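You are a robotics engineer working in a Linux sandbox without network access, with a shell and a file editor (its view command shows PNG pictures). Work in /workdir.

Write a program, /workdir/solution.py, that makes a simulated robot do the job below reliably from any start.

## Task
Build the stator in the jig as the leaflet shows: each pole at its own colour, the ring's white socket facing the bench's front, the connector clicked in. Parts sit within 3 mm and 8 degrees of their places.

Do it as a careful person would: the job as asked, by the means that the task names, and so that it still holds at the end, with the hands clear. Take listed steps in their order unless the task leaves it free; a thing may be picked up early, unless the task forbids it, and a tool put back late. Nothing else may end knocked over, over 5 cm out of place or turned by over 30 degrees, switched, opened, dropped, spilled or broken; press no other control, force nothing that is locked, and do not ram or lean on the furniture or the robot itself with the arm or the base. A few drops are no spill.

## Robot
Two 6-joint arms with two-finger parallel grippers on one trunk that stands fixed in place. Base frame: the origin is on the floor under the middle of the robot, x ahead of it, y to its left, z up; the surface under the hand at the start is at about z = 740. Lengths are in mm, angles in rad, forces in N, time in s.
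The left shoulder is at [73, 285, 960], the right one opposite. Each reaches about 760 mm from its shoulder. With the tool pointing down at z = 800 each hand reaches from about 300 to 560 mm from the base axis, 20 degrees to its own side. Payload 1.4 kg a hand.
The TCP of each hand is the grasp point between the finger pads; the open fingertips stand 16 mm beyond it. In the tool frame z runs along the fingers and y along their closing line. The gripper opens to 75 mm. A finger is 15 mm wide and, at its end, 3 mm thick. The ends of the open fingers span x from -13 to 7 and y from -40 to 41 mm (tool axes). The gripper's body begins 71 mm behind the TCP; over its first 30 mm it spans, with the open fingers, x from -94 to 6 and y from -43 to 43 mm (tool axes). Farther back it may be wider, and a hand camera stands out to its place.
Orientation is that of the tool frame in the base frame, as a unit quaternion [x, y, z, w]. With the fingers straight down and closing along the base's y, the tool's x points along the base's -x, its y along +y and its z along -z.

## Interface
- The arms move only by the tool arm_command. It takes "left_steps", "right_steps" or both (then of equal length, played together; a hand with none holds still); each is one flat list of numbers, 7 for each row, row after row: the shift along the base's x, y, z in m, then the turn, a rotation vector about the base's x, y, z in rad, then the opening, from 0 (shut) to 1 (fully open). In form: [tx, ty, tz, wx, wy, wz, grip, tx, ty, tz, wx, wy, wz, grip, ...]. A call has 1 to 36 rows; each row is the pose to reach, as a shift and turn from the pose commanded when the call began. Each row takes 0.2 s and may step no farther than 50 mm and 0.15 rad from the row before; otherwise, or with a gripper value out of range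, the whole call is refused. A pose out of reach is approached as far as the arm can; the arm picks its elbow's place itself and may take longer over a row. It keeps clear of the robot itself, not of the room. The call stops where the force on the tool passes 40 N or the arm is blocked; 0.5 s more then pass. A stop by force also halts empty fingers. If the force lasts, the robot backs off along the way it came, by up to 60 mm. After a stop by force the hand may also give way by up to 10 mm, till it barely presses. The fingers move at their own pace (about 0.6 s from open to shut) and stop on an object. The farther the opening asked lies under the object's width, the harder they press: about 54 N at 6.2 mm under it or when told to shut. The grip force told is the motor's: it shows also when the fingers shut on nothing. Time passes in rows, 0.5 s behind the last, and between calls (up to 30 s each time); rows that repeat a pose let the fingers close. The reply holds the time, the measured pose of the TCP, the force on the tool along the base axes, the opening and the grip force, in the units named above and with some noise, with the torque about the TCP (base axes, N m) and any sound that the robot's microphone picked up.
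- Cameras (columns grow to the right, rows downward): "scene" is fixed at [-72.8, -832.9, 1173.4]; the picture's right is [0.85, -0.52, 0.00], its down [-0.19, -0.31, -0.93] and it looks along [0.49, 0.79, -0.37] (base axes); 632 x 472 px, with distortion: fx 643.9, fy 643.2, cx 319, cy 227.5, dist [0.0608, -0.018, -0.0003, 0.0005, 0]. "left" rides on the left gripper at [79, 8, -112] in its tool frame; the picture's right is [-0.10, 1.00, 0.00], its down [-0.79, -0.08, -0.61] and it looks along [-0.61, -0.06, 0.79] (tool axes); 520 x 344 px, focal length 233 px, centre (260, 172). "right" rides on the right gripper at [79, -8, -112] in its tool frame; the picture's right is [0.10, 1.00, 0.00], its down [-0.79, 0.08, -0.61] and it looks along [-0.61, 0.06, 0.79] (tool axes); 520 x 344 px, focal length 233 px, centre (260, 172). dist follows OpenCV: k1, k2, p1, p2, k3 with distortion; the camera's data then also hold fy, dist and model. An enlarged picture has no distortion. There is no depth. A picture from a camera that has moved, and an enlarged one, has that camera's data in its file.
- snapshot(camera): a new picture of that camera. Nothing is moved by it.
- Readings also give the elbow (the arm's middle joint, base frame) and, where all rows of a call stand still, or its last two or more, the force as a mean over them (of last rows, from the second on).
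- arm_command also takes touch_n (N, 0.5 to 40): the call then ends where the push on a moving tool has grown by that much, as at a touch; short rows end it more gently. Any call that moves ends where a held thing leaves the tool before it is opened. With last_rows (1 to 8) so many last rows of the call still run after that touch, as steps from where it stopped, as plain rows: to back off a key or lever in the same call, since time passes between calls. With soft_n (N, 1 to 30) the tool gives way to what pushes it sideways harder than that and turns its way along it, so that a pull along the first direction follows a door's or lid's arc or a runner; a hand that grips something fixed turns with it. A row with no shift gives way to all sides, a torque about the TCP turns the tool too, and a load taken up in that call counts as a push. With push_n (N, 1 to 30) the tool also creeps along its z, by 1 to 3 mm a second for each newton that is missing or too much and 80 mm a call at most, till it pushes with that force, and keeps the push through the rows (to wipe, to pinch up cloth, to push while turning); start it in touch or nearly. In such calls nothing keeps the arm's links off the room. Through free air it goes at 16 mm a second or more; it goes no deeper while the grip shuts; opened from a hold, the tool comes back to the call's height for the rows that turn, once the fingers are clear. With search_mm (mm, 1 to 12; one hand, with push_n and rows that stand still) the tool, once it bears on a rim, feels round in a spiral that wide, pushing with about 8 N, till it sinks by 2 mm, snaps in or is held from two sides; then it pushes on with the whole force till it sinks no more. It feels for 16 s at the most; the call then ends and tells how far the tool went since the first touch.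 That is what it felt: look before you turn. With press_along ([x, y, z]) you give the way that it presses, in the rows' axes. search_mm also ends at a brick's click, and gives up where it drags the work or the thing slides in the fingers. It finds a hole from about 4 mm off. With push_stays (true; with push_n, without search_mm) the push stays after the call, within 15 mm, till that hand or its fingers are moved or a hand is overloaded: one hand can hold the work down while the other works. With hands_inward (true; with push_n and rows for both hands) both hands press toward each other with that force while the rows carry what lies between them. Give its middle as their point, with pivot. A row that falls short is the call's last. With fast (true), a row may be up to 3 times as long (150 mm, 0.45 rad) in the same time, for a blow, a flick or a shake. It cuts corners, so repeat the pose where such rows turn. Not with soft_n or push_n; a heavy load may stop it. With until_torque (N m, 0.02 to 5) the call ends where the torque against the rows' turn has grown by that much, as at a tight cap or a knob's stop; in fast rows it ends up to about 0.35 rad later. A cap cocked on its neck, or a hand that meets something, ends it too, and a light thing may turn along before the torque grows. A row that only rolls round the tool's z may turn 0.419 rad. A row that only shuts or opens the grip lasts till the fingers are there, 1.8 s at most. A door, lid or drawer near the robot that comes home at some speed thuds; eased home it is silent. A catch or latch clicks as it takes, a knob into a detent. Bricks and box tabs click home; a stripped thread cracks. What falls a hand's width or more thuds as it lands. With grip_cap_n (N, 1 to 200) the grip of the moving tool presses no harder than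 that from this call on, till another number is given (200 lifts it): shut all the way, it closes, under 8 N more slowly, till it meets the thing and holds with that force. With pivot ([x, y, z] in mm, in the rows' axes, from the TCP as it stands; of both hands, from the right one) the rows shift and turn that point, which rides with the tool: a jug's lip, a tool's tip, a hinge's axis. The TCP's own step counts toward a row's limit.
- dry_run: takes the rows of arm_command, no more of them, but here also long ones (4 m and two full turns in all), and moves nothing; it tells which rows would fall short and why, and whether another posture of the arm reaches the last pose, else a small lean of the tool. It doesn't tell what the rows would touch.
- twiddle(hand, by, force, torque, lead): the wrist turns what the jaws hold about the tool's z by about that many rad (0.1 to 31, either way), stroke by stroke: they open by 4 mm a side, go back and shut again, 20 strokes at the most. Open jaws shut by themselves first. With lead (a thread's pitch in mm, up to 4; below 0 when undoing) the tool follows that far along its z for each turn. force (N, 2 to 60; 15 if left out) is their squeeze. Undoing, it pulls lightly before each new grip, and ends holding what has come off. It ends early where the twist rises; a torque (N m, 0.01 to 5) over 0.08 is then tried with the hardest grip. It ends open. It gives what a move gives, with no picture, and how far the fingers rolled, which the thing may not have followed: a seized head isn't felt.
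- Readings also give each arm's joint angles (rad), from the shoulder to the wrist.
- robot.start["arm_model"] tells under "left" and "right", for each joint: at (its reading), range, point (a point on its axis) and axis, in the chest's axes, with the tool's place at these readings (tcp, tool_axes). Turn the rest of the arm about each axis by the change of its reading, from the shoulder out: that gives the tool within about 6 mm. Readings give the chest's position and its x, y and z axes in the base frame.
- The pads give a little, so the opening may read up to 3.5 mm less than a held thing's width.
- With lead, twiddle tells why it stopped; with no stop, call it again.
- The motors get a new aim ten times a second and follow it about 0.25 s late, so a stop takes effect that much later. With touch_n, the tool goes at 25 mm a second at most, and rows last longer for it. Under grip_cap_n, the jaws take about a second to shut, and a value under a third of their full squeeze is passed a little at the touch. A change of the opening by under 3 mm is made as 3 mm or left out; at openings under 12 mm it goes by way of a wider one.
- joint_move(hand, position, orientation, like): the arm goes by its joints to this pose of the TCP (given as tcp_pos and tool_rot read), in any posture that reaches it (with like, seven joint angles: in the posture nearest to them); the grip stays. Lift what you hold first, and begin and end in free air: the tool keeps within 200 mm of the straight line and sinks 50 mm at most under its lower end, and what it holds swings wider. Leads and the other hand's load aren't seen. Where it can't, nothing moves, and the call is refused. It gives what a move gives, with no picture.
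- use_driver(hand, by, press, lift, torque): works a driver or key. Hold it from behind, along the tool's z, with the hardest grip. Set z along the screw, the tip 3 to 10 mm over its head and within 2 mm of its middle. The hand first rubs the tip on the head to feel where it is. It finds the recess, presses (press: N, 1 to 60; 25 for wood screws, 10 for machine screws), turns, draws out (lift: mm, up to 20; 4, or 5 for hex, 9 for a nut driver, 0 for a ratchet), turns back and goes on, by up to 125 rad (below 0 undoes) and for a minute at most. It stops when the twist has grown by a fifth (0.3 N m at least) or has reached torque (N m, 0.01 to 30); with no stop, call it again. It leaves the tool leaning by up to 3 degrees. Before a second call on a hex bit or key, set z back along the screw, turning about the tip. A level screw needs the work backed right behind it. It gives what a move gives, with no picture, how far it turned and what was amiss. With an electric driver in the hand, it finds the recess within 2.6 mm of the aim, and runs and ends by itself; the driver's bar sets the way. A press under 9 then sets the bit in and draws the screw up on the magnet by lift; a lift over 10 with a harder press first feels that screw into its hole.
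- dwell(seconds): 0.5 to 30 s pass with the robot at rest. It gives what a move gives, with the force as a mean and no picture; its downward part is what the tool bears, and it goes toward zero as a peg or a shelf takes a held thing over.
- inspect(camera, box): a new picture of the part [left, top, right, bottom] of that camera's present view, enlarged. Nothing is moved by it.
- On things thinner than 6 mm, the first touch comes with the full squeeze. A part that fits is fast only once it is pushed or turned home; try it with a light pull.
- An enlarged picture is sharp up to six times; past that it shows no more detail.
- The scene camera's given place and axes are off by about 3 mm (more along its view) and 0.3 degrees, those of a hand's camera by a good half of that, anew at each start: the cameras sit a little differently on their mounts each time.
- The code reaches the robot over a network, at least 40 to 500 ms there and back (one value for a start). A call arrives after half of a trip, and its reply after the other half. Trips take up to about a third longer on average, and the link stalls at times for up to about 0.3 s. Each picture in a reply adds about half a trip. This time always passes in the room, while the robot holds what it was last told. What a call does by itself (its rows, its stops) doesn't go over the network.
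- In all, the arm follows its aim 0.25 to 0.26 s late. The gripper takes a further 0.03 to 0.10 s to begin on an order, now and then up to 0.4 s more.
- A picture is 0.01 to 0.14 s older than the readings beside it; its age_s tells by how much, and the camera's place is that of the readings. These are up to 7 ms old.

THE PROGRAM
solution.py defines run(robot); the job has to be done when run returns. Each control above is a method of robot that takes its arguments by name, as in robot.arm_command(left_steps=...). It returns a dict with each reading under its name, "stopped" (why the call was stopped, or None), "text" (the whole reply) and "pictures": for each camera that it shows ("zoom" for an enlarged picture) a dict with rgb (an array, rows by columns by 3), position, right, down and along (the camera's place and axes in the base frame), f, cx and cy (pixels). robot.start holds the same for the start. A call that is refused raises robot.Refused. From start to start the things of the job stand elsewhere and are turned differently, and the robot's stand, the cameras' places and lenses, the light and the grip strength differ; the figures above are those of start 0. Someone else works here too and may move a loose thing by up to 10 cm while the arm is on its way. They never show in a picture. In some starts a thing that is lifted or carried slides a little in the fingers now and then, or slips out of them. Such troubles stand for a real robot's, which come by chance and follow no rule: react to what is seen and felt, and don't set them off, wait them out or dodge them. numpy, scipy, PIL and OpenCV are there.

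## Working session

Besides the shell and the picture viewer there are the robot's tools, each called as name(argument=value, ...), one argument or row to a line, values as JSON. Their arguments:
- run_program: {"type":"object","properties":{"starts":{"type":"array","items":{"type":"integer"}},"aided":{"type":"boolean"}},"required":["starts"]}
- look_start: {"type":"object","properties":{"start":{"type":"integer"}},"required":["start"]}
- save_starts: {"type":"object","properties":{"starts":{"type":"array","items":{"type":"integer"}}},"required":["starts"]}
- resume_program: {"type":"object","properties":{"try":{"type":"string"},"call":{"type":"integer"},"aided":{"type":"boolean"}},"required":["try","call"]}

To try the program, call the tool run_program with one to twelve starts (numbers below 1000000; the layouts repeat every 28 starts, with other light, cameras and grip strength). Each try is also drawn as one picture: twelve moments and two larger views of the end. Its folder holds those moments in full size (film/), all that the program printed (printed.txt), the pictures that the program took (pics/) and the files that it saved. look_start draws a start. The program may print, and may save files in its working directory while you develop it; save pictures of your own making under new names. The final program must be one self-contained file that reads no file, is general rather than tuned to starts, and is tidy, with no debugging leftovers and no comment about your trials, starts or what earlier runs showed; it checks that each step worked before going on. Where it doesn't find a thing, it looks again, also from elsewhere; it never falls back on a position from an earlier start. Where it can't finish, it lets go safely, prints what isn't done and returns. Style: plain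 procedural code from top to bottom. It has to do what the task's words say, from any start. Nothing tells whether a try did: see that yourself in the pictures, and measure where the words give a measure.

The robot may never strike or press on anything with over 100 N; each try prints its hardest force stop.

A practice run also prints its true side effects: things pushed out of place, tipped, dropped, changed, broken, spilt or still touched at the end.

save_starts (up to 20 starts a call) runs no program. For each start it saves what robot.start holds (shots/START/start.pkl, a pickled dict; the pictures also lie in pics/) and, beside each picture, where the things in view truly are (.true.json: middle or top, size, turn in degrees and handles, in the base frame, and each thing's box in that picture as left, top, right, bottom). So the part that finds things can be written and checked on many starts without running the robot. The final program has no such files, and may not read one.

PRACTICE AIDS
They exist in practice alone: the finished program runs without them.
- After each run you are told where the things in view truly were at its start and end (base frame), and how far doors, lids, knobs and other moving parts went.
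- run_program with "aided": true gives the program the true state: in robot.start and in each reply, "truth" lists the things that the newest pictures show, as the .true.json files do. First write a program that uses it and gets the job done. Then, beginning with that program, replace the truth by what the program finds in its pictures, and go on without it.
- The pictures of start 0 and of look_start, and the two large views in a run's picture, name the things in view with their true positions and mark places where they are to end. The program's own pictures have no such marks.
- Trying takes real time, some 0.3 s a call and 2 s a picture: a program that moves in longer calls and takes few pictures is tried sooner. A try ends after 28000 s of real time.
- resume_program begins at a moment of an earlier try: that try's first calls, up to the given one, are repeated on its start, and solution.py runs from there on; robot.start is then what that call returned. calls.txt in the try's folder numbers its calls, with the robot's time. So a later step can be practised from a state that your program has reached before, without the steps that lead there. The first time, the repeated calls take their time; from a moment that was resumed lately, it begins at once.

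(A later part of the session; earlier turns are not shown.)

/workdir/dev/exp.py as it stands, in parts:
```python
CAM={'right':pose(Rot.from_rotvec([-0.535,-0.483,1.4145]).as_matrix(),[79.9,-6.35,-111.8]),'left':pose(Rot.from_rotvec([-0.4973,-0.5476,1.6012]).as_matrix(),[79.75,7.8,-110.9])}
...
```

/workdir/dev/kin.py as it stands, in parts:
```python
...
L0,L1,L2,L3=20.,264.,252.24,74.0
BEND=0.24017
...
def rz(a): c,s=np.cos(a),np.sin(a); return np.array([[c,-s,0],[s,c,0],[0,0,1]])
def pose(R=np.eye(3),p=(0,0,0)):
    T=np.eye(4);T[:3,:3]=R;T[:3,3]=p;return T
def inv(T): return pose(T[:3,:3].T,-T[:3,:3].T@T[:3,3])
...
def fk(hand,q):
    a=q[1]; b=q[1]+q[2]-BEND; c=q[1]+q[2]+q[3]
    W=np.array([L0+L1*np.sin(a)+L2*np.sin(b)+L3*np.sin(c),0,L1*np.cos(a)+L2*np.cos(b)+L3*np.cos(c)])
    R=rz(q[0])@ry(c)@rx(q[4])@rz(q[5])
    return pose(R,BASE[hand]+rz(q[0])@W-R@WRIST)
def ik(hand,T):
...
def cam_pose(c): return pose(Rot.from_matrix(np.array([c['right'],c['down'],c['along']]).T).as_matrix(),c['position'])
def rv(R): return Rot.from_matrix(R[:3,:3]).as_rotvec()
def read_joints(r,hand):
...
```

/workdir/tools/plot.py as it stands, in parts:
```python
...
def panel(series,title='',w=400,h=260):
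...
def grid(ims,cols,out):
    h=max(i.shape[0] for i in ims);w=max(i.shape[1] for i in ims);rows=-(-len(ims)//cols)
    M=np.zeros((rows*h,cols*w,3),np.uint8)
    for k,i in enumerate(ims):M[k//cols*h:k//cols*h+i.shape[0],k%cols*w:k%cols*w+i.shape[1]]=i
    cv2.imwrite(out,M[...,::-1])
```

View /workdir/tmp/a.png

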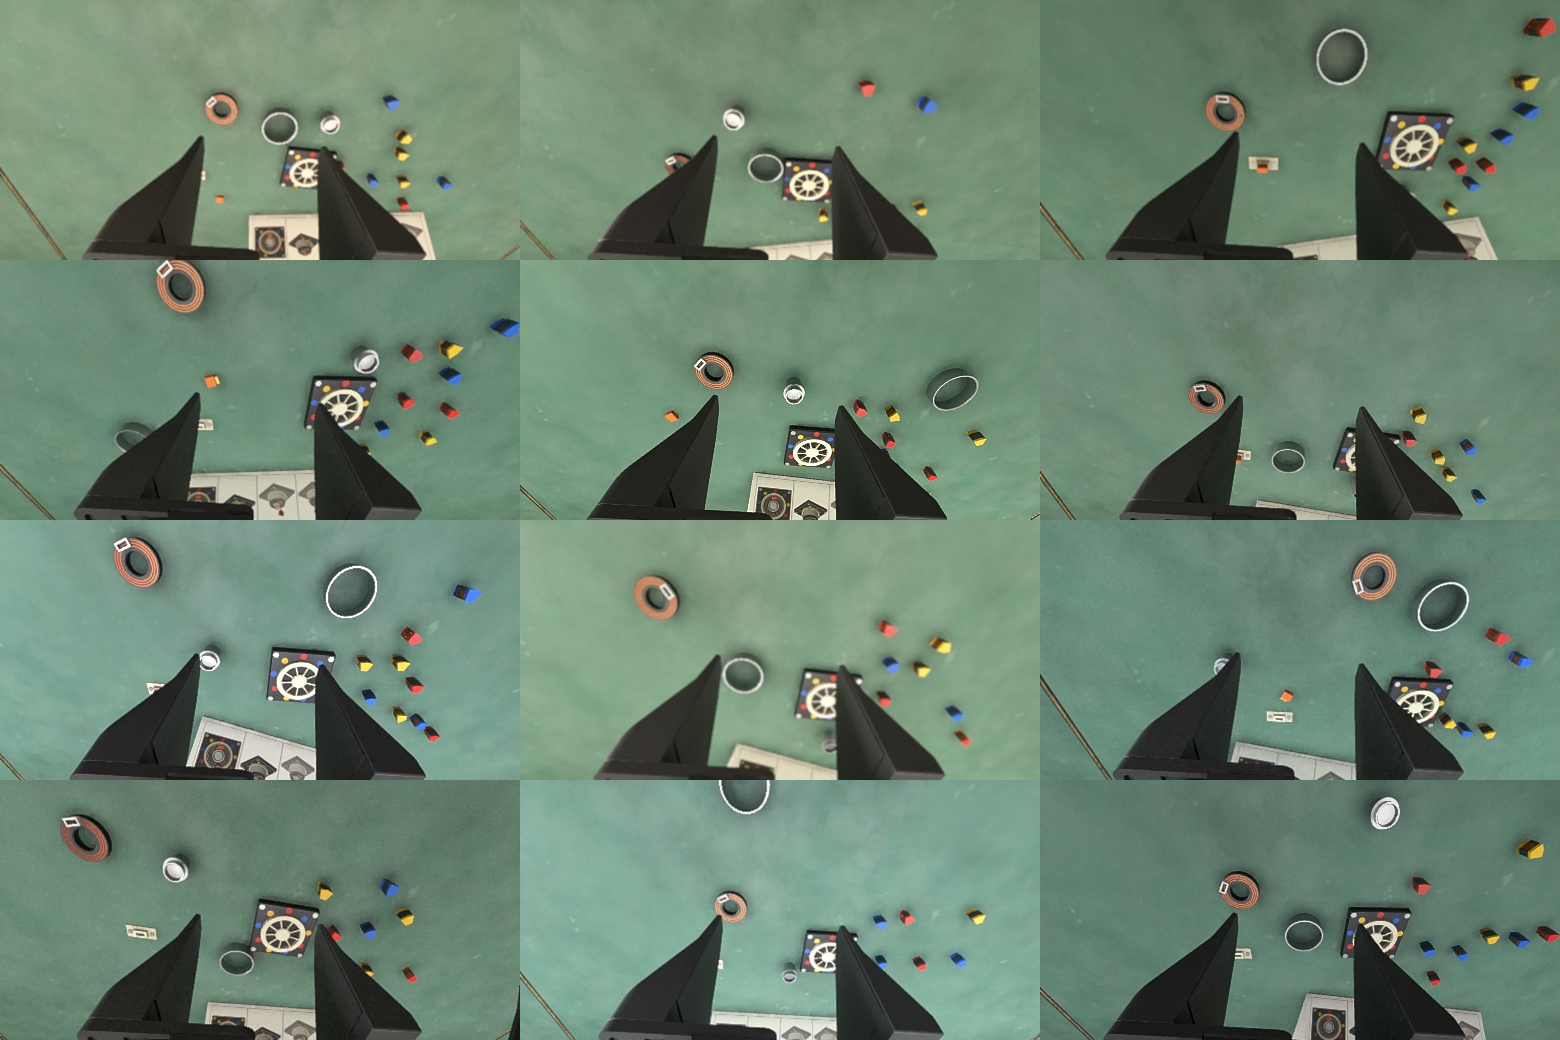

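```bash
cd /workdir; cat > dev/vis.py <<'E'
# ---------------------------------------------------------------- shapes

RED, YELLOW, BLUE, ORANGE, LIGHT, DARK, PLAIN, BENCH = range(8)


def loft(rings, paints):
    """A mesh through closed outlines, listed from below; one paint for each band between two of them."""
    a = np.array(rings, float)
    b = np.roll(a, -1, 1)
    normal = np.cross(b[1:] - a[:-1], a[1:] - b[:-1])
    normal /= np.linalg.norm(normal, axis=2, keepdims=True) + 1e-12
    paint = np.repeat(np.array(paints)[:, None], a.shape[1], 1)
    upright = np.stack([a[:-1], a[1:], normal, np.roll(normal, 1, 1)], 2).reshape(-1, 4, 3)
    level = np.stack([a[1:-1], b[1:-1], normal[:-1], normal[1:]], 2).reshape(-1, 4, 3)
    return {'faces': np.concatenate([np.stack(t, 2).reshape(-1, 3, 3)
                                     for t in ((a[:-1], b[:-1], b[1:]), (a[:-1], b[1:], a[1:]))]),
            'normals': np.tile(normal.reshape(-1, 3), (2, 1)),
            'paints': np.tile(paint.ravel(), 2),
            'edges': np.concatenate([upright, level]),
            'seams': np.r_[np.zeros(len(upright), bool), (paint[:-1] != paint[1:]).ravel()]}


def joined(meshes):
    return {key: np.concatenate([m[key] for m in meshes]) for key in meshes[0]}


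def moved(mesh, T):
    edges = mesh['edges'] @ T[:3, :3].T
    edges[:, :2] += T[:3, 3]
    return dict(mesh, faces=apply(T, mesh['faces']), normals=mesh['normals'] @ T[:3, :3].T, edges=edges)


def turned(profile, paints, sides=36):
    """A solid of revolution from (radius, height) points."""
    a = np.arange(sides) * 2 * np.pi / sides
    return loft([np.c_[r * np.cos(a), r * np.sin(a), np.full(sides, z)] for r, z in profile], paints)


def stacked(levels, paint, top=None):
    """A closed solid through (outline, height) levels."""
    rings = [np.c_[outline, np.full(len(outline), z)] for outline, z in levels]
    ends = [np.tile(r.mean(0), (len(r), 1)) for r in (rings[0], rings[-1])]
    return loft([ends[0]] + rings + [ends[1]], [paint] * len(rings) + [paint if top is None else top])


def oblong(x0, x1, y0, y1):
    return [(x0, y0), (x1, y0), (x1, y1), (x0, y1)]


def block(x0, x1, y0, y1, z0, z1, bevel, paint, top=None):
    def outline(inset, c):
        a, b, d, e = x0 + inset, x1 - inset, y0 + inset, y1 - inset
        return [(a + c, d), (b - c, d), (b, d + c), (b, e - c), (b - c, e), (a + c, e), (a, e - c), (a, d + c)]
    small, full = outline(bevel, 0.01), outline(0, bevel)
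    return stacked([(small, z0), (full, z0 + bevel), (full, z1 - bevel), (small, z1)], paint, top)


# ---------------------------------------------------------------- pictures

def ramp(x, a, b):
    return np.clip((x - a) / (b - a), 0, 1)


def make_view(picture, gain, T):
    """A colour-balanced picture, a map of each paint in it, and its camera."""
    rgb = cv2.GaussianBlur(picture['rgb'].astype(np.float32) * np.float32(gain), (0, 0), 0.7)
    hue, _, value = cv2.split(cv2.cvtColor(rgb, cv2.COLOR_RGB2HSV))
    hue = np.where(hue > 300, hue - 360, hue)
    r, g, b = cv2.split(rgb)
    tint = (value - np.minimum(np.minimum(r, g), b)) / (value + 8)
    vivid = ramp(tint, 0.3, 0.48)
    green = ramp((g - r) / (g + 8), 0.06, 0.16) * ramp((g - b) / (g + 8), -0.1, 0.02)
    maps = [vivid * ramp(hue, 15, 9) * ramp(hue, -30, -15),
            vivid * ramp(hue, 27, 34) * ramp(hue, 75, 58),
            vivid * ramp(hue, 190, 208) * ramp(hue, 260, 240),
            vivid * ramp(hue, 6, 12) * ramp(hue, 35, 28),
            (1 - vivid) * (1 - green) * ramp(r, 85, 170),
            (1 - vivid) * np.maximum((1 - green) * ramp(g, 150, 95), ramp(g, 80, 45)),
            np.zeros_like(r),
            (1 - vivid) * green * ramp(g, 45, 80)]
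    return {'rgb': rgb, 'maps': np.array(maps, np.float32), 'T': T, 'f': picture['f'],
            'centre': np.array([picture['cx'], picture['cy']]) - 0.5, 'size': np.array(rgb.shape[1::-1])}


def project(view, points):
    p = apply(inv(view['T']), points)
    depth = np.maximum(p[..., 2], 1.0)
    return view['centre'] + view['f'] * p[..., :2] / depth[..., None], depth


def on_level(view, pixels, z):
    """Where the rays through these pixels meet the height z."""
    xy = (np.asarray(pixels, float) - view['centre']) / view['f']
    ray = np.concatenate([xy, np.ones_like(xy[..., :1])], -1) @ view['T'][:3, :3].T
    return view['T'][:3, 3] + ray * (z - view['T'][2, 3]) / np.minimum(ray[..., 2:], -1e-3)


def cast(view, mesh, pixels):
    """The nearest face of the mesh at each pixel (-1 for none) and its depth."""
    uv, depth = project(view, mesh['faces'])
    u, v = uv[:, 1] - uv[:, 0], uv[:, 2] - uv[:, 0]
    keep = np.flatnonzero((u[:, 0] * v[:, 1] - u[:, 1] * v[:, 0] < -1e-2) & (depth.min(1) > 5)
                          & (uv.max(1) >= pixels.min(0)).all(1) & (uv.min(1) <= pixels.max(0)).all(1))
    face, near = np.full(len(pixels), -1), np.zeros(len(pixels))
    if len(keep):
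        low, high = uv[keep].min(1), uv[keep].max(1)
        x, y = pixels[:, :1], pixels[:, 1:]
        i, k = np.nonzero((x >= low[:, 0]) & (x <= high[:, 0]) & (y >= low[:, 1]) & (y <= high[:, 1]))
        solve = np.linalg.inv(np.concatenate([uv[keep], np.ones((len(keep), 3, 1))], 2))
        share = np.einsum('ni,nij->nj', np.c_[pixels[i], np.ones(len(i))], solve[k])
        inside = (share > -1e-6).all(1)
        i, k = i[inside], keep[k[inside]]
        nearness = (share[inside] / depth[k]).sum(1)
        order = np.argsort(nearness)
        face[i[order]], near[i[order]] = k[order], nearness[order]
    return face, 1 / np.maximum(near, 1e-6)


def outline(view, mesh, T, others=(), count=400):
    """Points on the edges of the mesh at pose T that the view should show, with the paint on either side."""
    edges = mesh['edges']
    facing = np.einsum('nij,nj->ni', edges[:, 2:], apply(inv(T), view['T'][:3, 3]) - edges[:, 0]) > 0
    sharp = np.einsum('ni,ni->n', edges[:, 2], edges[:, 3]) < 0.85
    index = np.flatnonzero((facing[:, 0] != facing[:, 1]) | (facing[:, 0] & (sharp | mesh['seams'])))
    ends = project(view, apply(T, edges[index, :2]))[0]
    span = ends[:, 1] - ends[:, 0]
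    length = np.linalg.norm(span, axis=1) * ((ends.max(1) > 0) & (ends.min(1) < view['size'])).all(1) + 1e-9
    total = np.cumsum(length)
    at = np.arange(0.5, total[-1], max(total[-1] / (3 * count), 2.0))
    k = np.searchsorted(total, at)
    part = 1 - (total[k] - at) / length[k]
    points = edges[index[k], 0] + part[:, None] * (edges[index[k], 1] - edges[index[k], 0])
    across = span[k, ::-1] * [1, -1] / length[k, None]
    uv, depth = project(view, apply(T, points))
    found = {'points': points, 'across': across, 'paints': np.zeros((len(k), 2), int), 'edge': index[k], 'part': part}
    if not len(k):
        return found
    scene = joined([moved(mesh, T), *others])
    face, hit = (a.reshape(4, -1) for a in
                 cast(view, scene, np.concatenate([uv + s * across for s in (-2.6, -0.4, 0.4, 2.6)])))
    own = (face >= 0) & (face < len(mesh['faces']))
    paint = np.where(face >= 0, scene['paints'][face], BENCH)
    normal = scene['normals'][face]
    bend = np.einsum('kni,kni->kn', normal[:-1], normal[1:])
    slack = 0.4 + 2 * depth / view['f']
    seen = ((own & (np.abs(hit - depth) < slack))[1:3].any(0) & (hit[1:3] > depth - 4 * slack).all(0)
            & (own | (hit > depth - slack)).all(0) & ((uv > 3) & (uv < view['size'] - 4)).all(1))
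    steady = (paint[0] == paint[1]) & (paint[2] == paint[3])
    crease = (bend[1] < 0.85) & (bend[0] > 0.9) & (bend[2] > 0.9) & (paint[1] != DARK) & (paint[1] != PLAIN)
    found['paints'] = np.where(own, paint, np.where(paint == BENCH, BENCH, PLAIN))[1:3].T
    found['paints'][paint[1] == paint[2]] = PLAIN
    keep = np.flatnonzero(seen & steady & ((paint[1] != paint[2]) | crease))
    keep = keep[np.linspace(0, len(keep) - 1, min(len(keep), count)).astype(int)]
    return {key: value[keep] for key, value in found.items()}


def trace(view, line, T, reach):
    """Looks across each outline point for its edge in the picture; gives the pixels and how clear each is."""
    uv = project(view, apply(T, line['points']))[0]
    steps = np.arange(-reach - 4, reach + 5)
    x, y = (np.float32(uv[:, i, None] + line['across'][:, i, None] * steps) for i in (0, 1))
    rows = np.arange(len(uv))
    colour = cv2.remap(view['rgb'], x, y, cv2.INTER_LINEAR, borderMode=cv2.BORDER_REPLICATE)
    slope = np.linalg.norm(np.gradient(colour, axis=1), axis=2)
    maps = np.array([cv2.remap(m, x, y, cv2.INTER_LINEAR, borderMode=cv2.BORDER_REPLICATE) for m in view['maps']])
    maps[BENCH] *= 0.4
    side = maps[line['paints'][:, 0], rows] - maps[line['paints'][:, 1], rows]
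    change = (side[:, 1:-7] + side[:, 2:-6] - side[:, 6:-2] - side[:, 7:-1]) / 2
    agree = np.where((line['paints'] >= PLAIN).all(1)[:, None], 0.6, ramp(change, 0.05, 0.6))
    before, here, after = slope[:, 3:-5], slope[:, 4:-4], slope[:, 5:-3]
    clear = agree * ramp(here, 2, 4) * here / (here + 8) * ((here >= before) & (here > after))
    best = np.argmax(clear * (1 - 0.4 * (steps[4:-4] / reach) ** 2), 1)
    a, b, c = before[rows, best], here[rows, best], after[rows, best]
    shift = steps[4:-4][best] + np.clip(0.5 * (a - c) / np.minimum(a - 2 * b + c, -1e-6), -0.5, 0.5)
    return uv + shift[:, None] * line['across'], clear[rows, best]


def nudged(T, step):
    """The pose shifted, and turned about its own origin, along the base's axes."""
    return pose(Rot.from_rotvec(step[3:]).as_matrix() @ T[:3, :3], T[:3, 3] + step[:3])


def offset(A, B):
    """The step that takes pose B to pose A."""
    return np.r_[A[:3, 3] - B[:3, 3], Rot.from_matrix(A[:3, :3] @ B[:3, :3].T).as_rotvec()]


def fit(views, mesh, T, doubt, others=(), reaches=(8, 4, 2), prior=None, count=400):
    """Draws the mesh's edges onto those in the views. doubt is the spread (mm, rad) of the prior pose.
    Gives the pose and the share of its outline that the pictures bear out."""
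    prior = T if prior is None else prior
    stiff = np.diag(1 / np.array(doubt, float) ** 2)
    for reach in reaches:
        lines = [(v, outline(v, mesh, T, others, count)) for v in views]
        traces = [(v, line, *trace(v, line, T, reach)) for v, line in lines if len(line['points']) > 10]
        if not traces:
            return T, 0.0
        for spread in (reach, reach / 2, reach / 4, reach / 4):
            H, g, good = stiff.copy(), stiff @ offset(prior, T), []
            for view, line, pixels, clear in traces:
                points = apply(T, line['points'])
                uv, depth = project(view, points)
                n = line['across']
                miss = np.einsum('ni,ni->n', pixels - uv, n)
                pull = np.c_[view['f'] * n, -np.einsum('ni,ni->n', uv - view['centre'], n)] / depth[:, None]
                pull = pull @ view['T'][:3, :3].T
                J = np.c_[pull, np.cross(points - T[:3, 3], pull)]
                weight = clear / (1 + (miss / spread) ** 2) ** 2 * 0.5
                H += J.T @ (J * weight[:, None])
                g += J.T @ (miss * weight)
                good.append((clear > 0.15) & (np.abs(miss) < 1.2))
            T = nudged(T, np.linalg.solve(H, g))
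    fit.H = H; fit.traces = traces
    return T, float(np.concatenate(good).mean())


def slide(view, mesh, T, radius, others=(), level=True):
    """Shifts the mesh by up to radius (mm) to where its paints best match the view; gives the pose and a score."""
    line = outline(view, mesh, T, others, 150)
    painted = line['paints'].min(1, initial=BENCH) < PLAIN
    if painted.sum() < 10:
        return T, 0.0
    points, across, paints = apply(T, line['points'][painted]), line['across'][painted], line['paints'][painted]
    uv, depth = project(view, points)
    cell = int(np.clip(view['f'] / depth.mean() * 0.6, 1, 4))
    r = int(radius * view['f'] / depth.mean() / cell) + 1
    pad = r + 4
    if (cell, pad) not in view:
        small = [cv2.resize(m, None, fx=1 / cell, fy=1 / cell, interpolation=cv2.INTER_AREA) for m in view['maps']]
        small[BENCH] = small[BENCH] * 0.4
        view[cell, pad] = np.pad(small, ((0, 0), (pad, pad), (pad, pad)), 'edge')
    maps = view[cell, pad]
    score = np.zeros((2 * r + 1, 2 * r + 1), np.float32)
    for sign in (1, -1):
        corner = np.rint((uv + 0.5) / cell - 0.5 - sign * 1.3 * across).astype(int) + pad - r
        for (x, y), (a, b) in zip(corner, paints):
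            window = maps[:, y:y + 2 * r + 1, x:x + 2 * r + 1]
            score += sign * (window[a] - window[b])
    y, x = np.unravel_index(np.argmax(score), score.shape)
    middle = points.mean(0)
    at, depth = project(view, middle)
    shift = np.array([x - r, y - r]) * cell
    if level:
        step = on_level(view, at + shift, middle[2]) - middle
    else:
        step = view['T'][:3, :2] @ shift * depth / view['f']
    return pose(T[:3, :3], T[:3, 3] + step), float(score[y, x] / len(uv))
E
cat >> dev/kin.py <<'E'
def apply(T,p): return np.asarray(p)@T[:3,:3].T+T[:3,3]
E
cat > dev/shapes0.py <<'E'
def jig_mesh(p):
    m=[block(-p['w'],p['w'],-p['w'],p['w'],-p['h'],0,p['bev'],DARK),
       turned([(p['ro'],0),(p['ro'],p['nh']),(p['ri']+p['c'],p['nh']),(p['ri'],p['nh']-p['cz']),(p['ri'],0),(0,0.02)],[LIGHT]*4+[DARK]),
       turned([(p['hub']+.01,0.03),(p['hub'],0.03),(p['hub'],p['hh']-p['hcz']),(p['hub']-p['hc'],p['hh']),(0,p['hh'])],[DARK]+[LIGHT]*3)]
    for k in range(9):
        a=np.radians(180+40*k)
        m.append(moved(turned([(p['dr'],0),(p['dr'],p['dz']),(0,p['dz'])],[k%3]*2,24),pose(rz(a),rz(a)@[p['dR'],0,0])))
        t=p['t']
        m.append(moved(stacked([(oblong(11,29,-t,t),0.04),(oblong(11,29,-t,t),p['th']-p['tcz']),(oblong(11,29,-t+p['tc'],t-p['tc']),p['th'])],LIGHT),pose(rz(a+np.radians(20)))))
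    for x in (-1,1):
        for y in (-1,1):
            m.append(moved(turned([(p['br'],0),(p['br'],p['bh']),(0,p['bh'])],[PLAIN,LIGHT],6),pose(np.eye(3),[x*p['bx'],y*p['bx'],0])))
    return joined(m)
JIG0=dict(w=50,h=12,bev=2,ro=35,ri=28,c=.8,cz=.8,nh=6,hub=13.3,hh=6,hc=1.2,hcz=1.2,dr=5,dz=.3,dR=43,t=.9,th=5.5,tc=.3,tcz=.3,br=5,bh=2,bx=42)
def pole_mesh(p,paint):
    def o(a,b,c,d,e): return [(a,-b),(c,-d),(e,0),(c,d),(a,b)]
    top=np.array(o(p['a'],p['b'],p['c'],p['d'],p['e']));foot=o(p['fa'],p['fb'],p['fc'],p['fd'],p['fe'])
    return joined([stacked([(foot,0),(foot,p['z1'])],paint),stacked([(top,p['z1']),(top,p['z2'])],PLAIN),stacked([(top,p['z2']),(top,p['z3'])],paint)])
POLE0=dict(a=-7,b=4.4,c=5.3,d=9,e=7,fa=-7,fb=3.4,fc=5.5,fd=8,fe=7,z1=6.5,z2=22,z3=26)
E
cat > tools/ident.py <<'E'
import sys; sys.path[:0]=['dev','tools']
exec(open('dev/kin.py').read()); exec(open('dev/vis.py').read()); exec(open('dev/shapes0.py').read())
from plot import *
from scipy.optimize import least_squares
np.set_printoptions(precision=2,suppress=True,linewidth=170)
def draw(view,mesh,T,others=(),s=2,txt=''):
    im=cv2.resize(np.clip(view['rgb'],0,255).astype(np.uint8),None,fx=s,fy=s,interpolation=cv2.INTER_CUBIC)
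    l=outline(view,mesh,T,others)
    if len(l['points']):
        uv=project(view,apply(T,l['points']))[0]; px,cl=trace(view,l,T,2)
        for u,p,c in zip(uv,px,cl):
            ok=c>0.15 and np.linalg.norm(u-p)<1.2
            cv2.circle(im,tuple(int(x) for x in np.rint((u+.5)*s-.5)),1,(0,255,0) if ok else (255,0,255),-1)
    cv2.putText(im,txt,(4,14),0,0.5,(255,255,0),1,16)
    return im
def bundle(views,Ts,build,p,free,reach=3,others=None,fixpose=False):
    data=[]
    for i,(v,T) in enumerate(zip(views,Ts)):
        l=outline(v,build(p,i),T,others[i] if others else (),700); px,cl=trace(v,l,T,reach); data.append((l,px,cl))
    x0=np.array([p[k] for k in free],float)
    def res(x):
        q=dict(p,**dict(zip(free,x))); E=build(q,0)['edges']; out=[(x[:len(free)]-x0)*0.3,x[len(free):]*(1e4 if fixpose else 0.01)]
        for i,(v,T,(l,px,cl)) in enumerate(zip(views,Ts,data)):
            P=E[l['edge'],0]+l['part'][:,None]*(E[l['edge'],1]-E[l['edge'],0])
            uv=project(v,apply(nudged(T,x[len(free)+6*i:][:6]),P))[0]
            out.append(((px-uv)*l['across']).sum(1)*np.sqrt(cl))
        return np.concatenate(out)
    r=least_squares(res,np.r_[x0,np.zeros(6*len(Ts))],loss='cauchy',f_scale=0.12*reach,x_scale='jac',max_nfev=25)
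    return dict(p,**dict(zip(free,r.x))),[nudged(T,r.x[len(free)+6*i:][:6]) for i,T in enumerate(Ts)],np.median(np.abs(r.fun[r.fun!=0]))
def pp(p): print({k:round(float(v),2) for k,v in p.items()})
def pics(run): return [e for e in pickle.load(open(f'runs/{run}/log.pkl','rb')) if e['kind']=='pic']
def mv(e,gain=(1,1,1)): return make_view(e['pic'],gain,cam_pose(e['pic']))
LOOSE=[30,30,30,.2,.2,.2]
E
cat > tmp/t.py <<'E'
exec(open('tools/ident.py').read())
L=pics('005_start0')
V=[mv(e) for e in L if e['tag'] in('jigwide','jig')]
p=dict(JIG0); M=jig_mesh(p); Ts=[]
for v in V:
    t=time.time();T,s=slide(v,M,pose(np.eye(3),[450,-150,752]),30); t1=time.time()
    T,q=fit([v],M,T,LOOSE,reaches=(16,12,8,4,2)); print(s,q,T[:3,3],np.degrees(rv(T)),t1-t,time.time()-t1); Ts.append(T)
for reach in (6,4,2):
    p,Ts,r=bundle(V,Ts,lambda q,i:jig_mesh(q),p,[k for k in p if k not in('dR','dz')],reach); pp(p); print(r)
for T in Ts: print(T[:3,3],np.degrees(rv(T)))
grid([draw(V[i],jig_mesh(p),Ts[i],s=1.5) for i in (0,1,3,4)],2,'tmp/a.png')
E
time python3 tmp/t.py
```

```text
0.49936026334762573 0.305 [ 451.55 -131.06  746.05] [-0.39  0.35  0.15] 0.021001577377319336 0.16769790649414062
0.4774229824542999 0.325 [ 445.   -132.7   755.47] [ 4.86 -3.85 -0.02] 0.015007495880126953 0.15079545974731445
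0.35301217436790466 0.5225 [ 444.2  -132.29  751.63] [ 0.7  -1.49 -0.89] 0.025589704513549805 0.17016100883483887
0.32107800245285034 0.2225 [ 456.57 -132.36  751.23] [-2.67  0.38 -1.17] 0.015000343322753906 0.14577627182006836
0.29250216484069824 0.3675 [ 446.82 -131.96  756.58] [ 0.95 -2.25 -0.85] 0.025095701217651367 0.1542494297027588
0.5182985067367554 0.2325 [ 441.12 -131.76  753.85] [4.3  1.36 0.31] 0.015438318252563477 0.15005016326904297
0.41723302006721497 0.5275 [ 440.85 -133.85  752.18] [ 1.31 -0.53 -0.68] 0.02799701690673828 0.1739046573638916
0.6050483584403992 0.305 [ 441.8  -136.41  760.52] [ 9.13  1.23 -1.38] 0.014242410659790039 0.1634359359741211
0.34292545914649963 0.4975 [ 441.7  -136.34  755.78] [ 1.8  -2.78 -1.19] 0.02397012710571289 0.1636044979095459
0.46912655234336853 0.27 [ 448.4  -136.7   756.49] [-1.89  1.43 -0.24] 0.015307188034057617 0.15700173377990723
0.25939273834228516 0.4925 [ 449.2  -136.59  753.2 ] [ 1.02 -1.5  -1.21] 0.026562213897705078 0.15069150924682617
0.48708051443099976 0.2475 [ 449.43 -138.92  755.91] [-1.32  3.5  -0.32] 0.01409459114074707 0.15013408660888672
0.272358238697052 0.475 [ 450.1  -138.29  753.6 ] [ 0.58 -1.35 -1.24] 0.027597665786743164 0.16250014305114746
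{'w': 49.62, 'h': 14.49, 'bev': 2.07, 'ro': 36.51, 'ri': 28.32, 'c': -0.2, 'cz': 1.42, 'nh': 6.87, 'hub': 12.81, 'hh': 5.45, 'hc': 0.45, 'hcz': 0.96, 'dr': 5.04, 'dz': 0.3, 'dR': 43.0, 't': 0.82, 'th': 5.98, 'tc': -0.0, 'tcz': 0.01, 'br': 4.62, 'bh': 1.49, 'bx': 42.48}
0.3961086099325273
{'w': 49.64, 'h': 14.62, 'bev': 2.07, 'ro': 36.54, 'ri': 28.5, 'c': -0.15, 'cz': 1.85, 'nh': 7.02, 'hub': 12.49, 'hh': 5.57, 'hc': -0.11, 'hcz': -0.24, 'dr': 5.05, 'dz': 0.3, 'dR': 43.0, 't': 0.57, 'th': 5.86, 'tc': -0.4, 'tcz': 22.52, 'br': 4.52, 'bh': 1.54, 'bx': 42.7}
0.23646325192391138
{'w': 49.65, 'h': 14.37, 'bev': 2.02, 'ro': 36.57, 'ri': 28.51, 'c': -0.09, 'cz': 1.97, 'nh': 7.09, 'hub': 12.57, 'hh': 5.49, 'hc': -0.06, 'hcz': -0.09, 'dr': 5.07, 'dz': 0.3, 'dR': 43.0, 't': 0.67, 'th': 5.87, 'tc': -0.34, 'tcz': 22.52, 'br': 4.56, 'bh': 1.58, 'bx': 42.53}
0.1171947281955554
[ 453.05 -129.21  744.85] [-0.2   0.01  0.14]
[ 444.96 -132.7   754.94] [ 3.65 -2.98 -0.64]
[ 443.88 -132.47  752.61] [ 0.87 -1.4  -0.88]
[ 455.19 -132.47  752.07] [-3.43  1.65 -1.31]
[ 446.08 -132.33  756.83] [ 1.46 -1.64 -0.88]
[ 441.49 -131.66  753.06] [ 1.77  0.72 -0.48]
[ 440.74 -133.94  752.71] [ 1.12 -1.08 -0.76]
[ 441.42 -135.87  759.  ] [ 8.99  1.96 -0.9 ]
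[ 441.61 -136.03  754.66] [ 1.   -1.22 -0.78]
[ 449.39 -137.43  753.1 ] [-5.69  1.39 -1.68]
[ 448.85 -136.26  754.1 ] [ 0.7  -1.65 -1.25]
[ 449.64 -138.95  754.83] [-2.97  4.36 -1.47]
[ 449.96 -138.04  754.69] [ 0.66 -1.57 -1.2 ]
real	0m52.017s
user	1m5.371s
sys	0m0.332s
```

View /workdir/tmp/a.png

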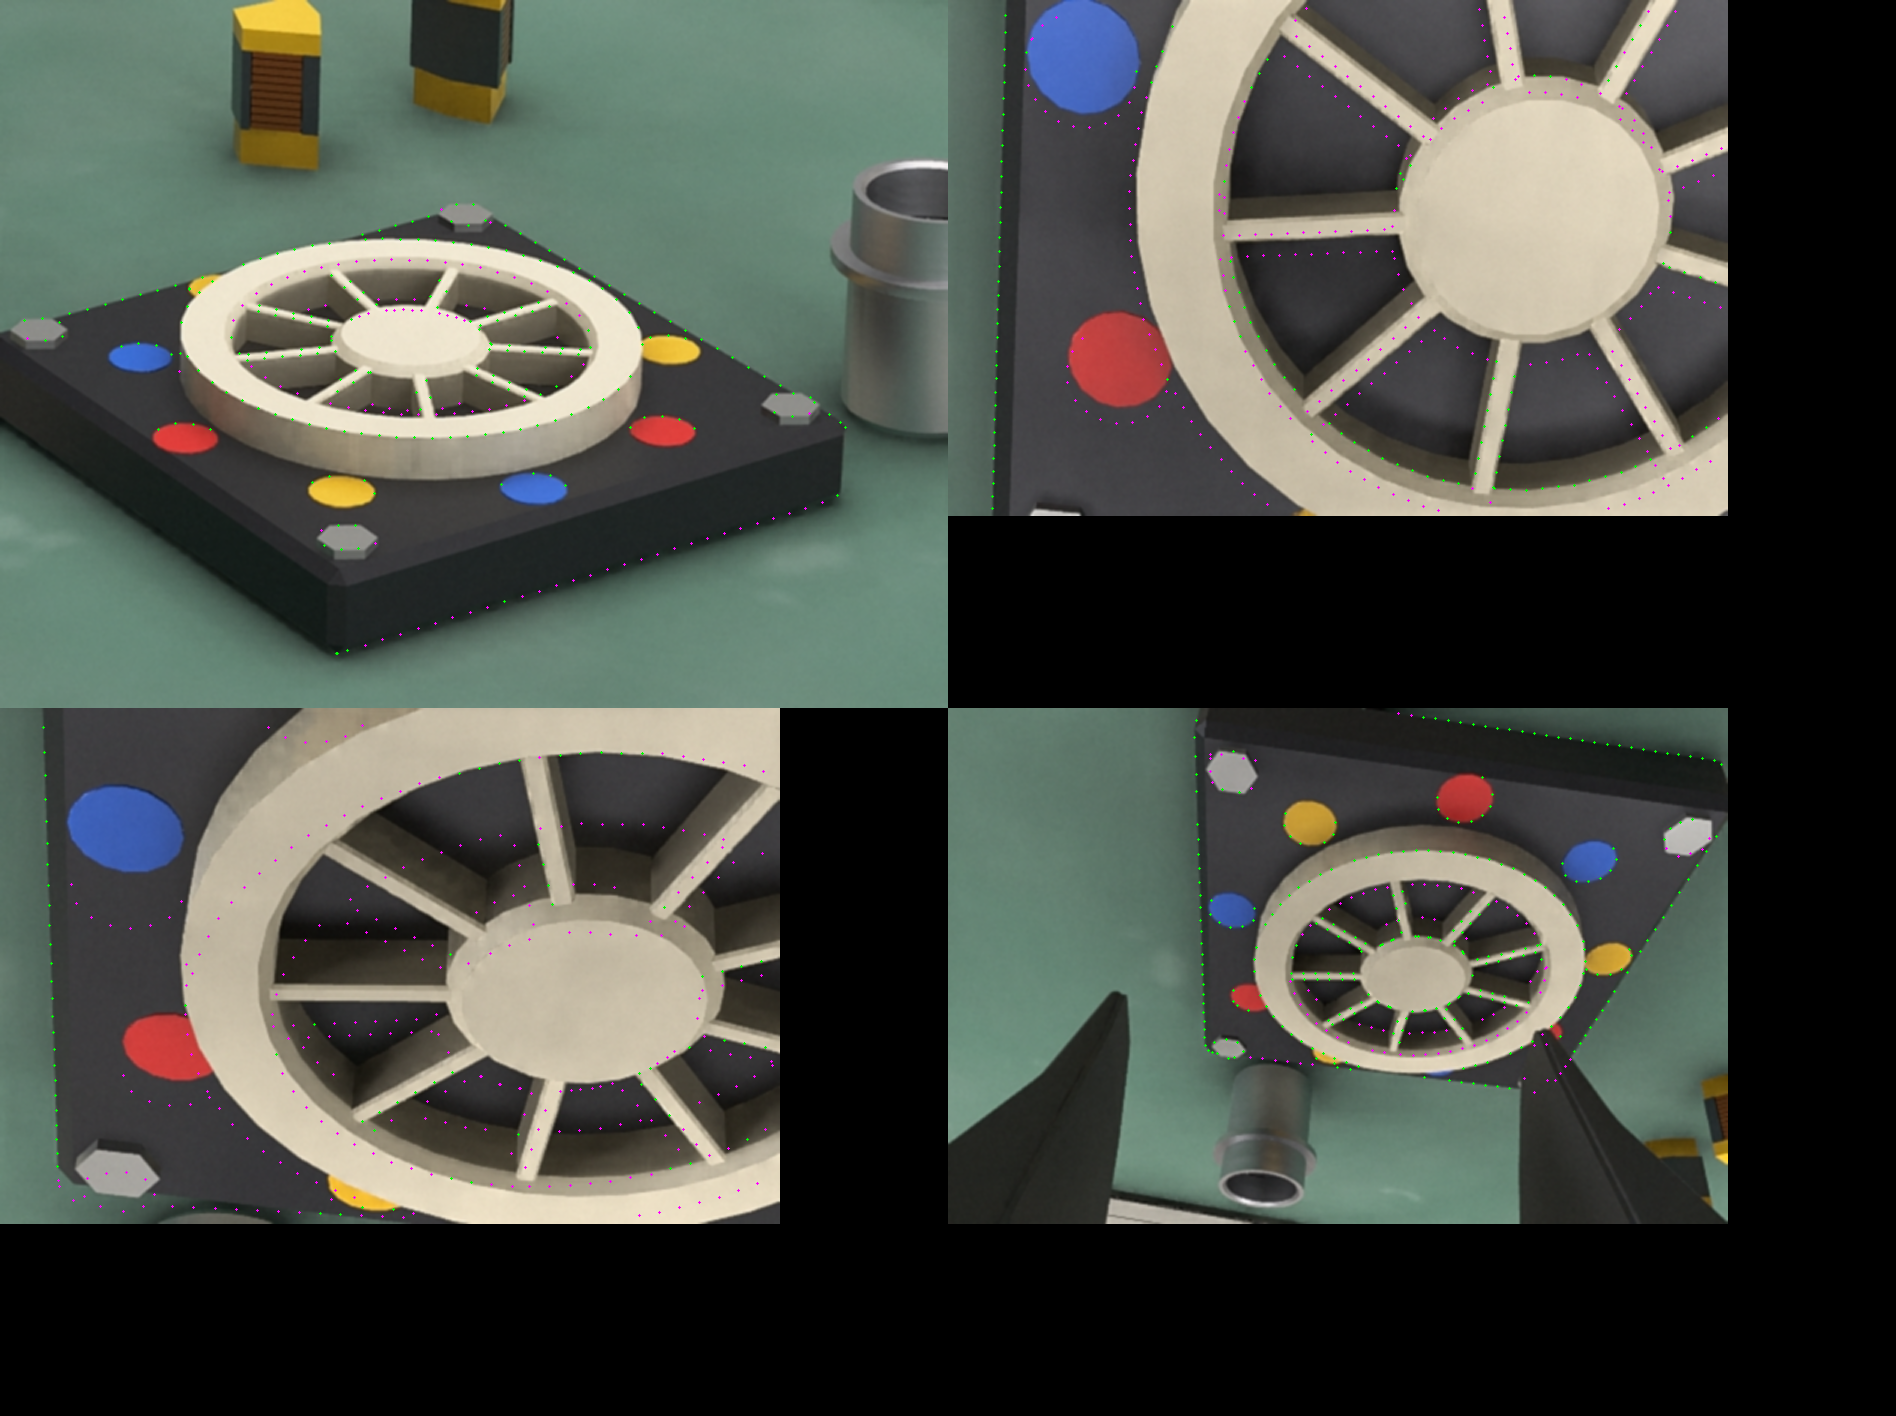

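```bash
cd /workdir; export OMP_NUM_THREADS=1 OPENBLAS_NUM_THREADS=1; sed -i '1i import os; os.environ["OPENBLAS_NUM_THREADS"]="1"' tools/ident.py; cat > tmp/t.py <<'E'
exec(open('tools/ident.py').read())
L=pics('005_start0')
V=[mv(e) for e in L if e['tag'] in('jigwide','jig')]
p=dict(w=50,h=16,bev=2,ro=37,ri=28.6,c=1.2,cz=1.6,nh=7,hub=13.4,hh=7,hc=1.2,hcz=1.6,dr=5.1,dz=.3,dR=43.5,t=1,th=6,tc=.3,tcz=.3,br=4.6,bh=1.6,bx=43); M=jig_mesh(p); Ts=[]
for v in V[::2]:
    T,s=slide(v,M,pose(np.eye(3),[450,-135,754]),30)
    T,q=fit([v],M,T,LOOSE,reaches=(12,8,4,2)); print(s,q,T[:3,3],np.degrees(rv(T))); Ts+=[T,T]
Ts=Ts[1:]
for reach in (4,3,2,2):
    p,Ts,r=bundle(V,Ts,lambda q,i:jig_mesh(q),p,[k for k in p if k not in('dR','dz','tc','tcz')],reach); pp(p); print(r)
for T in Ts: print(T[:3,3],np.degrees(rv(T)))
grid([draw(V[i],jig_mesh(p),Ts[i],s=1.5) for i in (1,3)],2,'tmp/a.png')
E
time python3 tmp/t.py
```

```text
0.9554208517074585 0.805 [ 458.85 -121.43  740.28] [-0.23  0.02  0.07]
0.5994999408721924 0.8 [ 444.54 -132.19  751.06] [ 0.84 -1.22 -0.86]
0.46206986904144287 0.7225 [ 447.33 -132.08  755.87] [ 1.4  -1.5  -0.89]
0.6173355579376221 0.8 [ 440.96 -133.05  751.1 ] [ 1.01 -1.08 -0.76]
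0.5665414333343506 0.775 [ 441.32 -135.05  753.11] [ 0.85 -1.18 -0.71]
0.6411103010177612 0.7975 [ 449.34 -136.61  752.75] [ 0.83 -1.5  -1.22]
0.49322807788848877 0.7725 [ 450.03 -138.67  753.28] [ 0.81 -1.57 -1.22]
{'w': 50.21, 'h': 15.6, 'bev': 2.04, 'ro': 36.97, 'ri': 28.66, 'c': 1.25, 'cz': 1.58, 'nh': 7.18, 'hub': 12.77, 'hh': 6.47, 'hc': 0.35, 'hcz': 0.87, 'dr': 5.12, 'dz': 0.3, 'dR': 43.5, 't': 1.05, 'th': 6.13, 'tc': 0.3, 'tcz': 0.3, 'br': 4.7, 'bh': 1.57, 'bx': 43.13}
0.10713969622594202
{'w': 50.22, 'h': 15.62, 'bev': 2.02, 'ro': 36.97, 'ri': 28.66, 'c': 1.25, 'cz': 1.58, 'nh': 7.19, 'hub': 12.73, 'hh': 5.71, 'hc': 0.01, 'hcz': 0.03, 'dr': 5.12, 'dz': 0.3, 'dR': 43.5, 't': 1.05, 'th': 6.15, 'tc': 0.3, 'tcz': 0.3, 'br': 4.77, 'bh': 1.59, 'bx': 43.23}
0.0833785620013104
{'w': 50.23, 'h': 15.63, 'bev': 2.02, 'ro': 36.98, 'ri': 28.66, 'c': 1.26, 'cz': 1.57, 'nh': 7.19, 'hub': 12.73, 'hh': 5.67, 'hc': 0.0, 'hcz': -0.01, 'dr': 5.12, 'dz': 0.3, 'dR': 43.5, 't': 1.05, 'th': 6.15, 'tc': 0.3, 'tcz': 0.3, 'br': 4.74, 'bh': 1.53, 'bx': 43.21}
0.07933808795910541
{'w': 50.22, 'h': 15.61, 'bev': 2.03, 'ro': 36.97, 'ri': 28.66, 'c': 1.26, 'cz': 1.57, 'nh': 7.2, 'hub': 12.73, 'hh': 5.66, 'hc': -0.0, 'hcz': -0.0, 'dr': 5.12, 'dz': 0.3, 'dR': 43.5, 't': 1.05, 'th': 6.15, 'tc': 0.3, 'tcz': 0.3, 'br': 4.82, 'bh': 1.48, 'bx': 43.21}
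0.07937000421985235
[ 458.87 -121.42  740.1 ] [-0.21  0.03  0.14]
[ 444.71 -132.11  750.5 ] [ 0.74 -1.37 -0.91]
[ 444.67 -132.12  750.55] [ 0.83 -1.36 -0.88]
[ 447.84 -131.98  755.36] [ 1.43 -1.63 -0.88]
[ 447.67 -131.99  755.42] [ 1.44 -1.6  -0.87]
[ 441.21 -132.73  750.43] [ 0.89 -1.15 -0.78]
[ 441.02 -132.86  750.53] [ 1.15 -1.11 -0.76]
[ 441.24 -134.96  752.66] [ 0.88 -1.29 -0.78]
[ 441.27 -134.91  752.65] [ 1.07 -1.21 -0.77]
[ 449.41 -136.65  752.03] [ 0.71 -1.58 -1.25]
[ 449.48 -136.7   752.19] [ 0.71 -1.62 -1.25]
[ 450.1  -138.73  752.83] [ 0.67 -1.57 -1.24]
[ 450.06 -138.76  752.83] [ 0.71 -1.57 -1.21]
real	0m39.565s
user	0m39.054s
sys	0m0.472s
```

View /workdir/tmp/a.png

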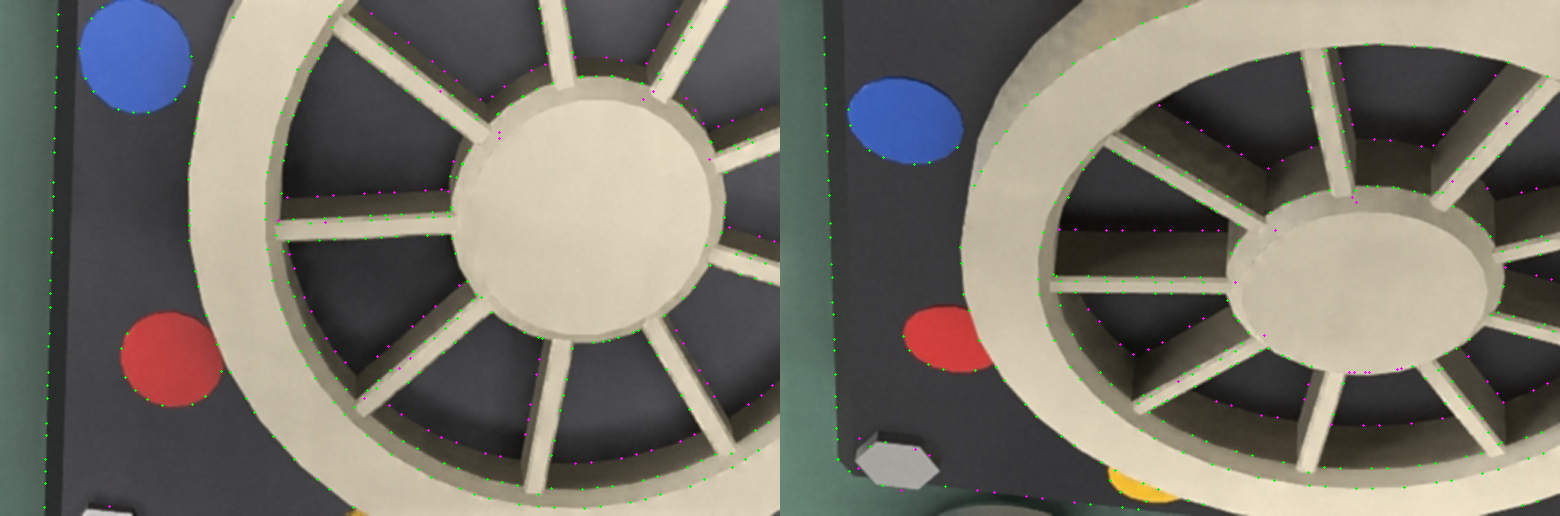

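```bash
cd /workdir; cat >> dev/shapes0.py <<'E'
JIG1={k:v*0.977 for k,v in {'w': 50.22, 'h': 15.61, 'bev': 2.03, 'ro': 36.97, 'ri': 28.66, 'c': 1.26, 'cz': 1.57, 'nh': 7.2, 'hub': 12.73, 'hh': 7.2, 'hc': 1.26, 'hcz': 1.55, 'dr': 5.12, 'dz': 0.3, 'dR': 43.5, 't': 1.05, 'th': 6.15, 'tc': 0.3, 'tcz': 0.3, 'br': 4.65, 'bh': 1.55, 'bx': 43.1}.items()}
E
sed -i 's/pose(np.eye(3),\[x\*p\[.bx.\],y\*p\[.bx.\],0\])/pose(rz(np.pi\/2),[x*p["bx"],y*p["bx"],0])/' dev/shapes0.py
cat > tmp/t.py <<'E'
exec(open('tools/ident.py').read())
run=sys.argv[1]
M=jig_mesh(JIG1); out=[]
for e in pics(run):
    v=mv(e)
    T,s=slide(v,M,pose(np.eye(3),[447,-136,754]),30)
    T,q=fit([v],M,T,LOOSE,reaches=(12,6,3,2))
    if q<0.6: print('bad',e['tag'],s,q); continue
    out.append((e['tag'],ik('right',e['cmd']),read_joints(e['r'],'right'),v['T'],inv(T)@v['T']))
pickle.dump(out,open(f'tmp/{run}.pkl','wb'))
E
python3 tmp/t.py 004_start0 & python3 tmp/t.py 004_start28; wait
cat > tmp/t2.py <<'E'
exec(open('tools/ident.py').read()); exec(open('dev/exp.py').read())
def grav(q):
    # potential energy gradient for point masses (kg) at elbow, joint 4, gripper
    def U(q):
        a=q[1]; b=q[1]+q[2]-BEND
        return 9.81e-3*(1.2*L1*np.cos(a)+0.9*(L1*np.cos(a)+L2*np.cos(b))+1.0*apply(fk('right',q),[-40,0,-130])[2])
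    return np.array([(U(q+d)-U(q))/1e-5 for d in np.eye(6)*1e-5])
ims=[]
for run in ('004_start0','004_start28'):
    D=pickle.load(open(f'tmp/{run}.pkl','rb'))
    Q=np.array([ik('right',d[3]@inv(CAM['right'])) for d in D]); G=np.array([grav(q) for q in Q])
    w=np.array([1 if d[0]=='pose' else 0.3 for d in D])
    def true_tool(x,d):
        C=d[4].copy(); C[:3,3]*=1+x[22]
        return nudged(pose(np.eye(3),[447,-136,754]),np.r_[x[:3],0,0,0])@C@inv(nudged(CAM['right'],x[3:9]))
    def res(x):
        o=[offset(true_tool(x,d),fk('right',q+x[9:15]+g*x[15:21]))*[1,1,1,200,200,200]*k for d,q,g,k in zip(D,Q,G,w)]
        return np.r_[np.ravel(o),x[3:6]/2,x[6:9]/0.003,x[9:22]/0.1]
    r=least_squares(res,np.zeros(23),x_scale='jac'); x=r.x
    print(run,'jig',x[:3]+[447,-136,754],'cam',x[3:6],np.degrees(x[6:9]),'off',np.degrees(x[9:15]),'comp mrad/Nm',x[15:21]*1e3,'scale',0.977*(1+x[22]))
    E=r.fun[:6*len(D)].reshape(-1,6); print('rms',E[w==1].std(0))
    dq=np.array([ik('right',true_tool(x,d)) for d in D])-Q
    ra=np.array([d[0]=='ramp' for d in D]); rn=np.array([d[0]=='rand' for d in D])
    for j in range(6): ims.append(panel([(Q[ra,j]*1e3,dq[ra,j]*1e3),(Q[rn,j]*1e3,dq[rn,j]*1e3,'.')],f'{run} true-read j{j+1} vs q',320,240))
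    for j in range(6): ims.append(panel([((G if j else Q)[w==1,j],dq[w==1,j]*1e3,'.')],f'vs gravity j{j+1}',320,240))
    print('drift after reply (mrad)',(np.abs(Q-np.array([d[2] for d in D]))*1e3)[rn].mean(0))
grid(ims,6,'tmp/a.png')
E
python3 tmp/t2.py
```

```text
004_start0 jig [ 438.09 -144.01  759.78] cam [-1.9  -1.74  1.86] [0.15 0.08 0.03] off [-0.4  -1.85  1.63  2.38  0.23 -1.47] comp mrad/Nm [ -0.    -2.09   7.14 -26.74 -20.31 -28.45] scale 0.9754934129436486
rms [0.5  0.59 0.64 0.32 0.43 0.44]
drift after reply (mrad) [0.6  0.69 0.98 1.23 1.14 0.9 ]
004_start28 jig [ 438.04 -143.88  757.22] cam [-1.55 -1.57  0.46] [0.1  0.2  0.03] off [-0.36 -1.23  1.22  1.81  0.1  -1.42] comp mrad/Nm [  0.    -1.24   4.28 -19.95 -16.71 -28.54] scale 0.9665046091471331
rms [0.46 0.67 0.51 0.34 0.41 0.43]
drift after reply (mrad) [0.59 1.09 1.47 2.7  1.87 0.9 ]
```

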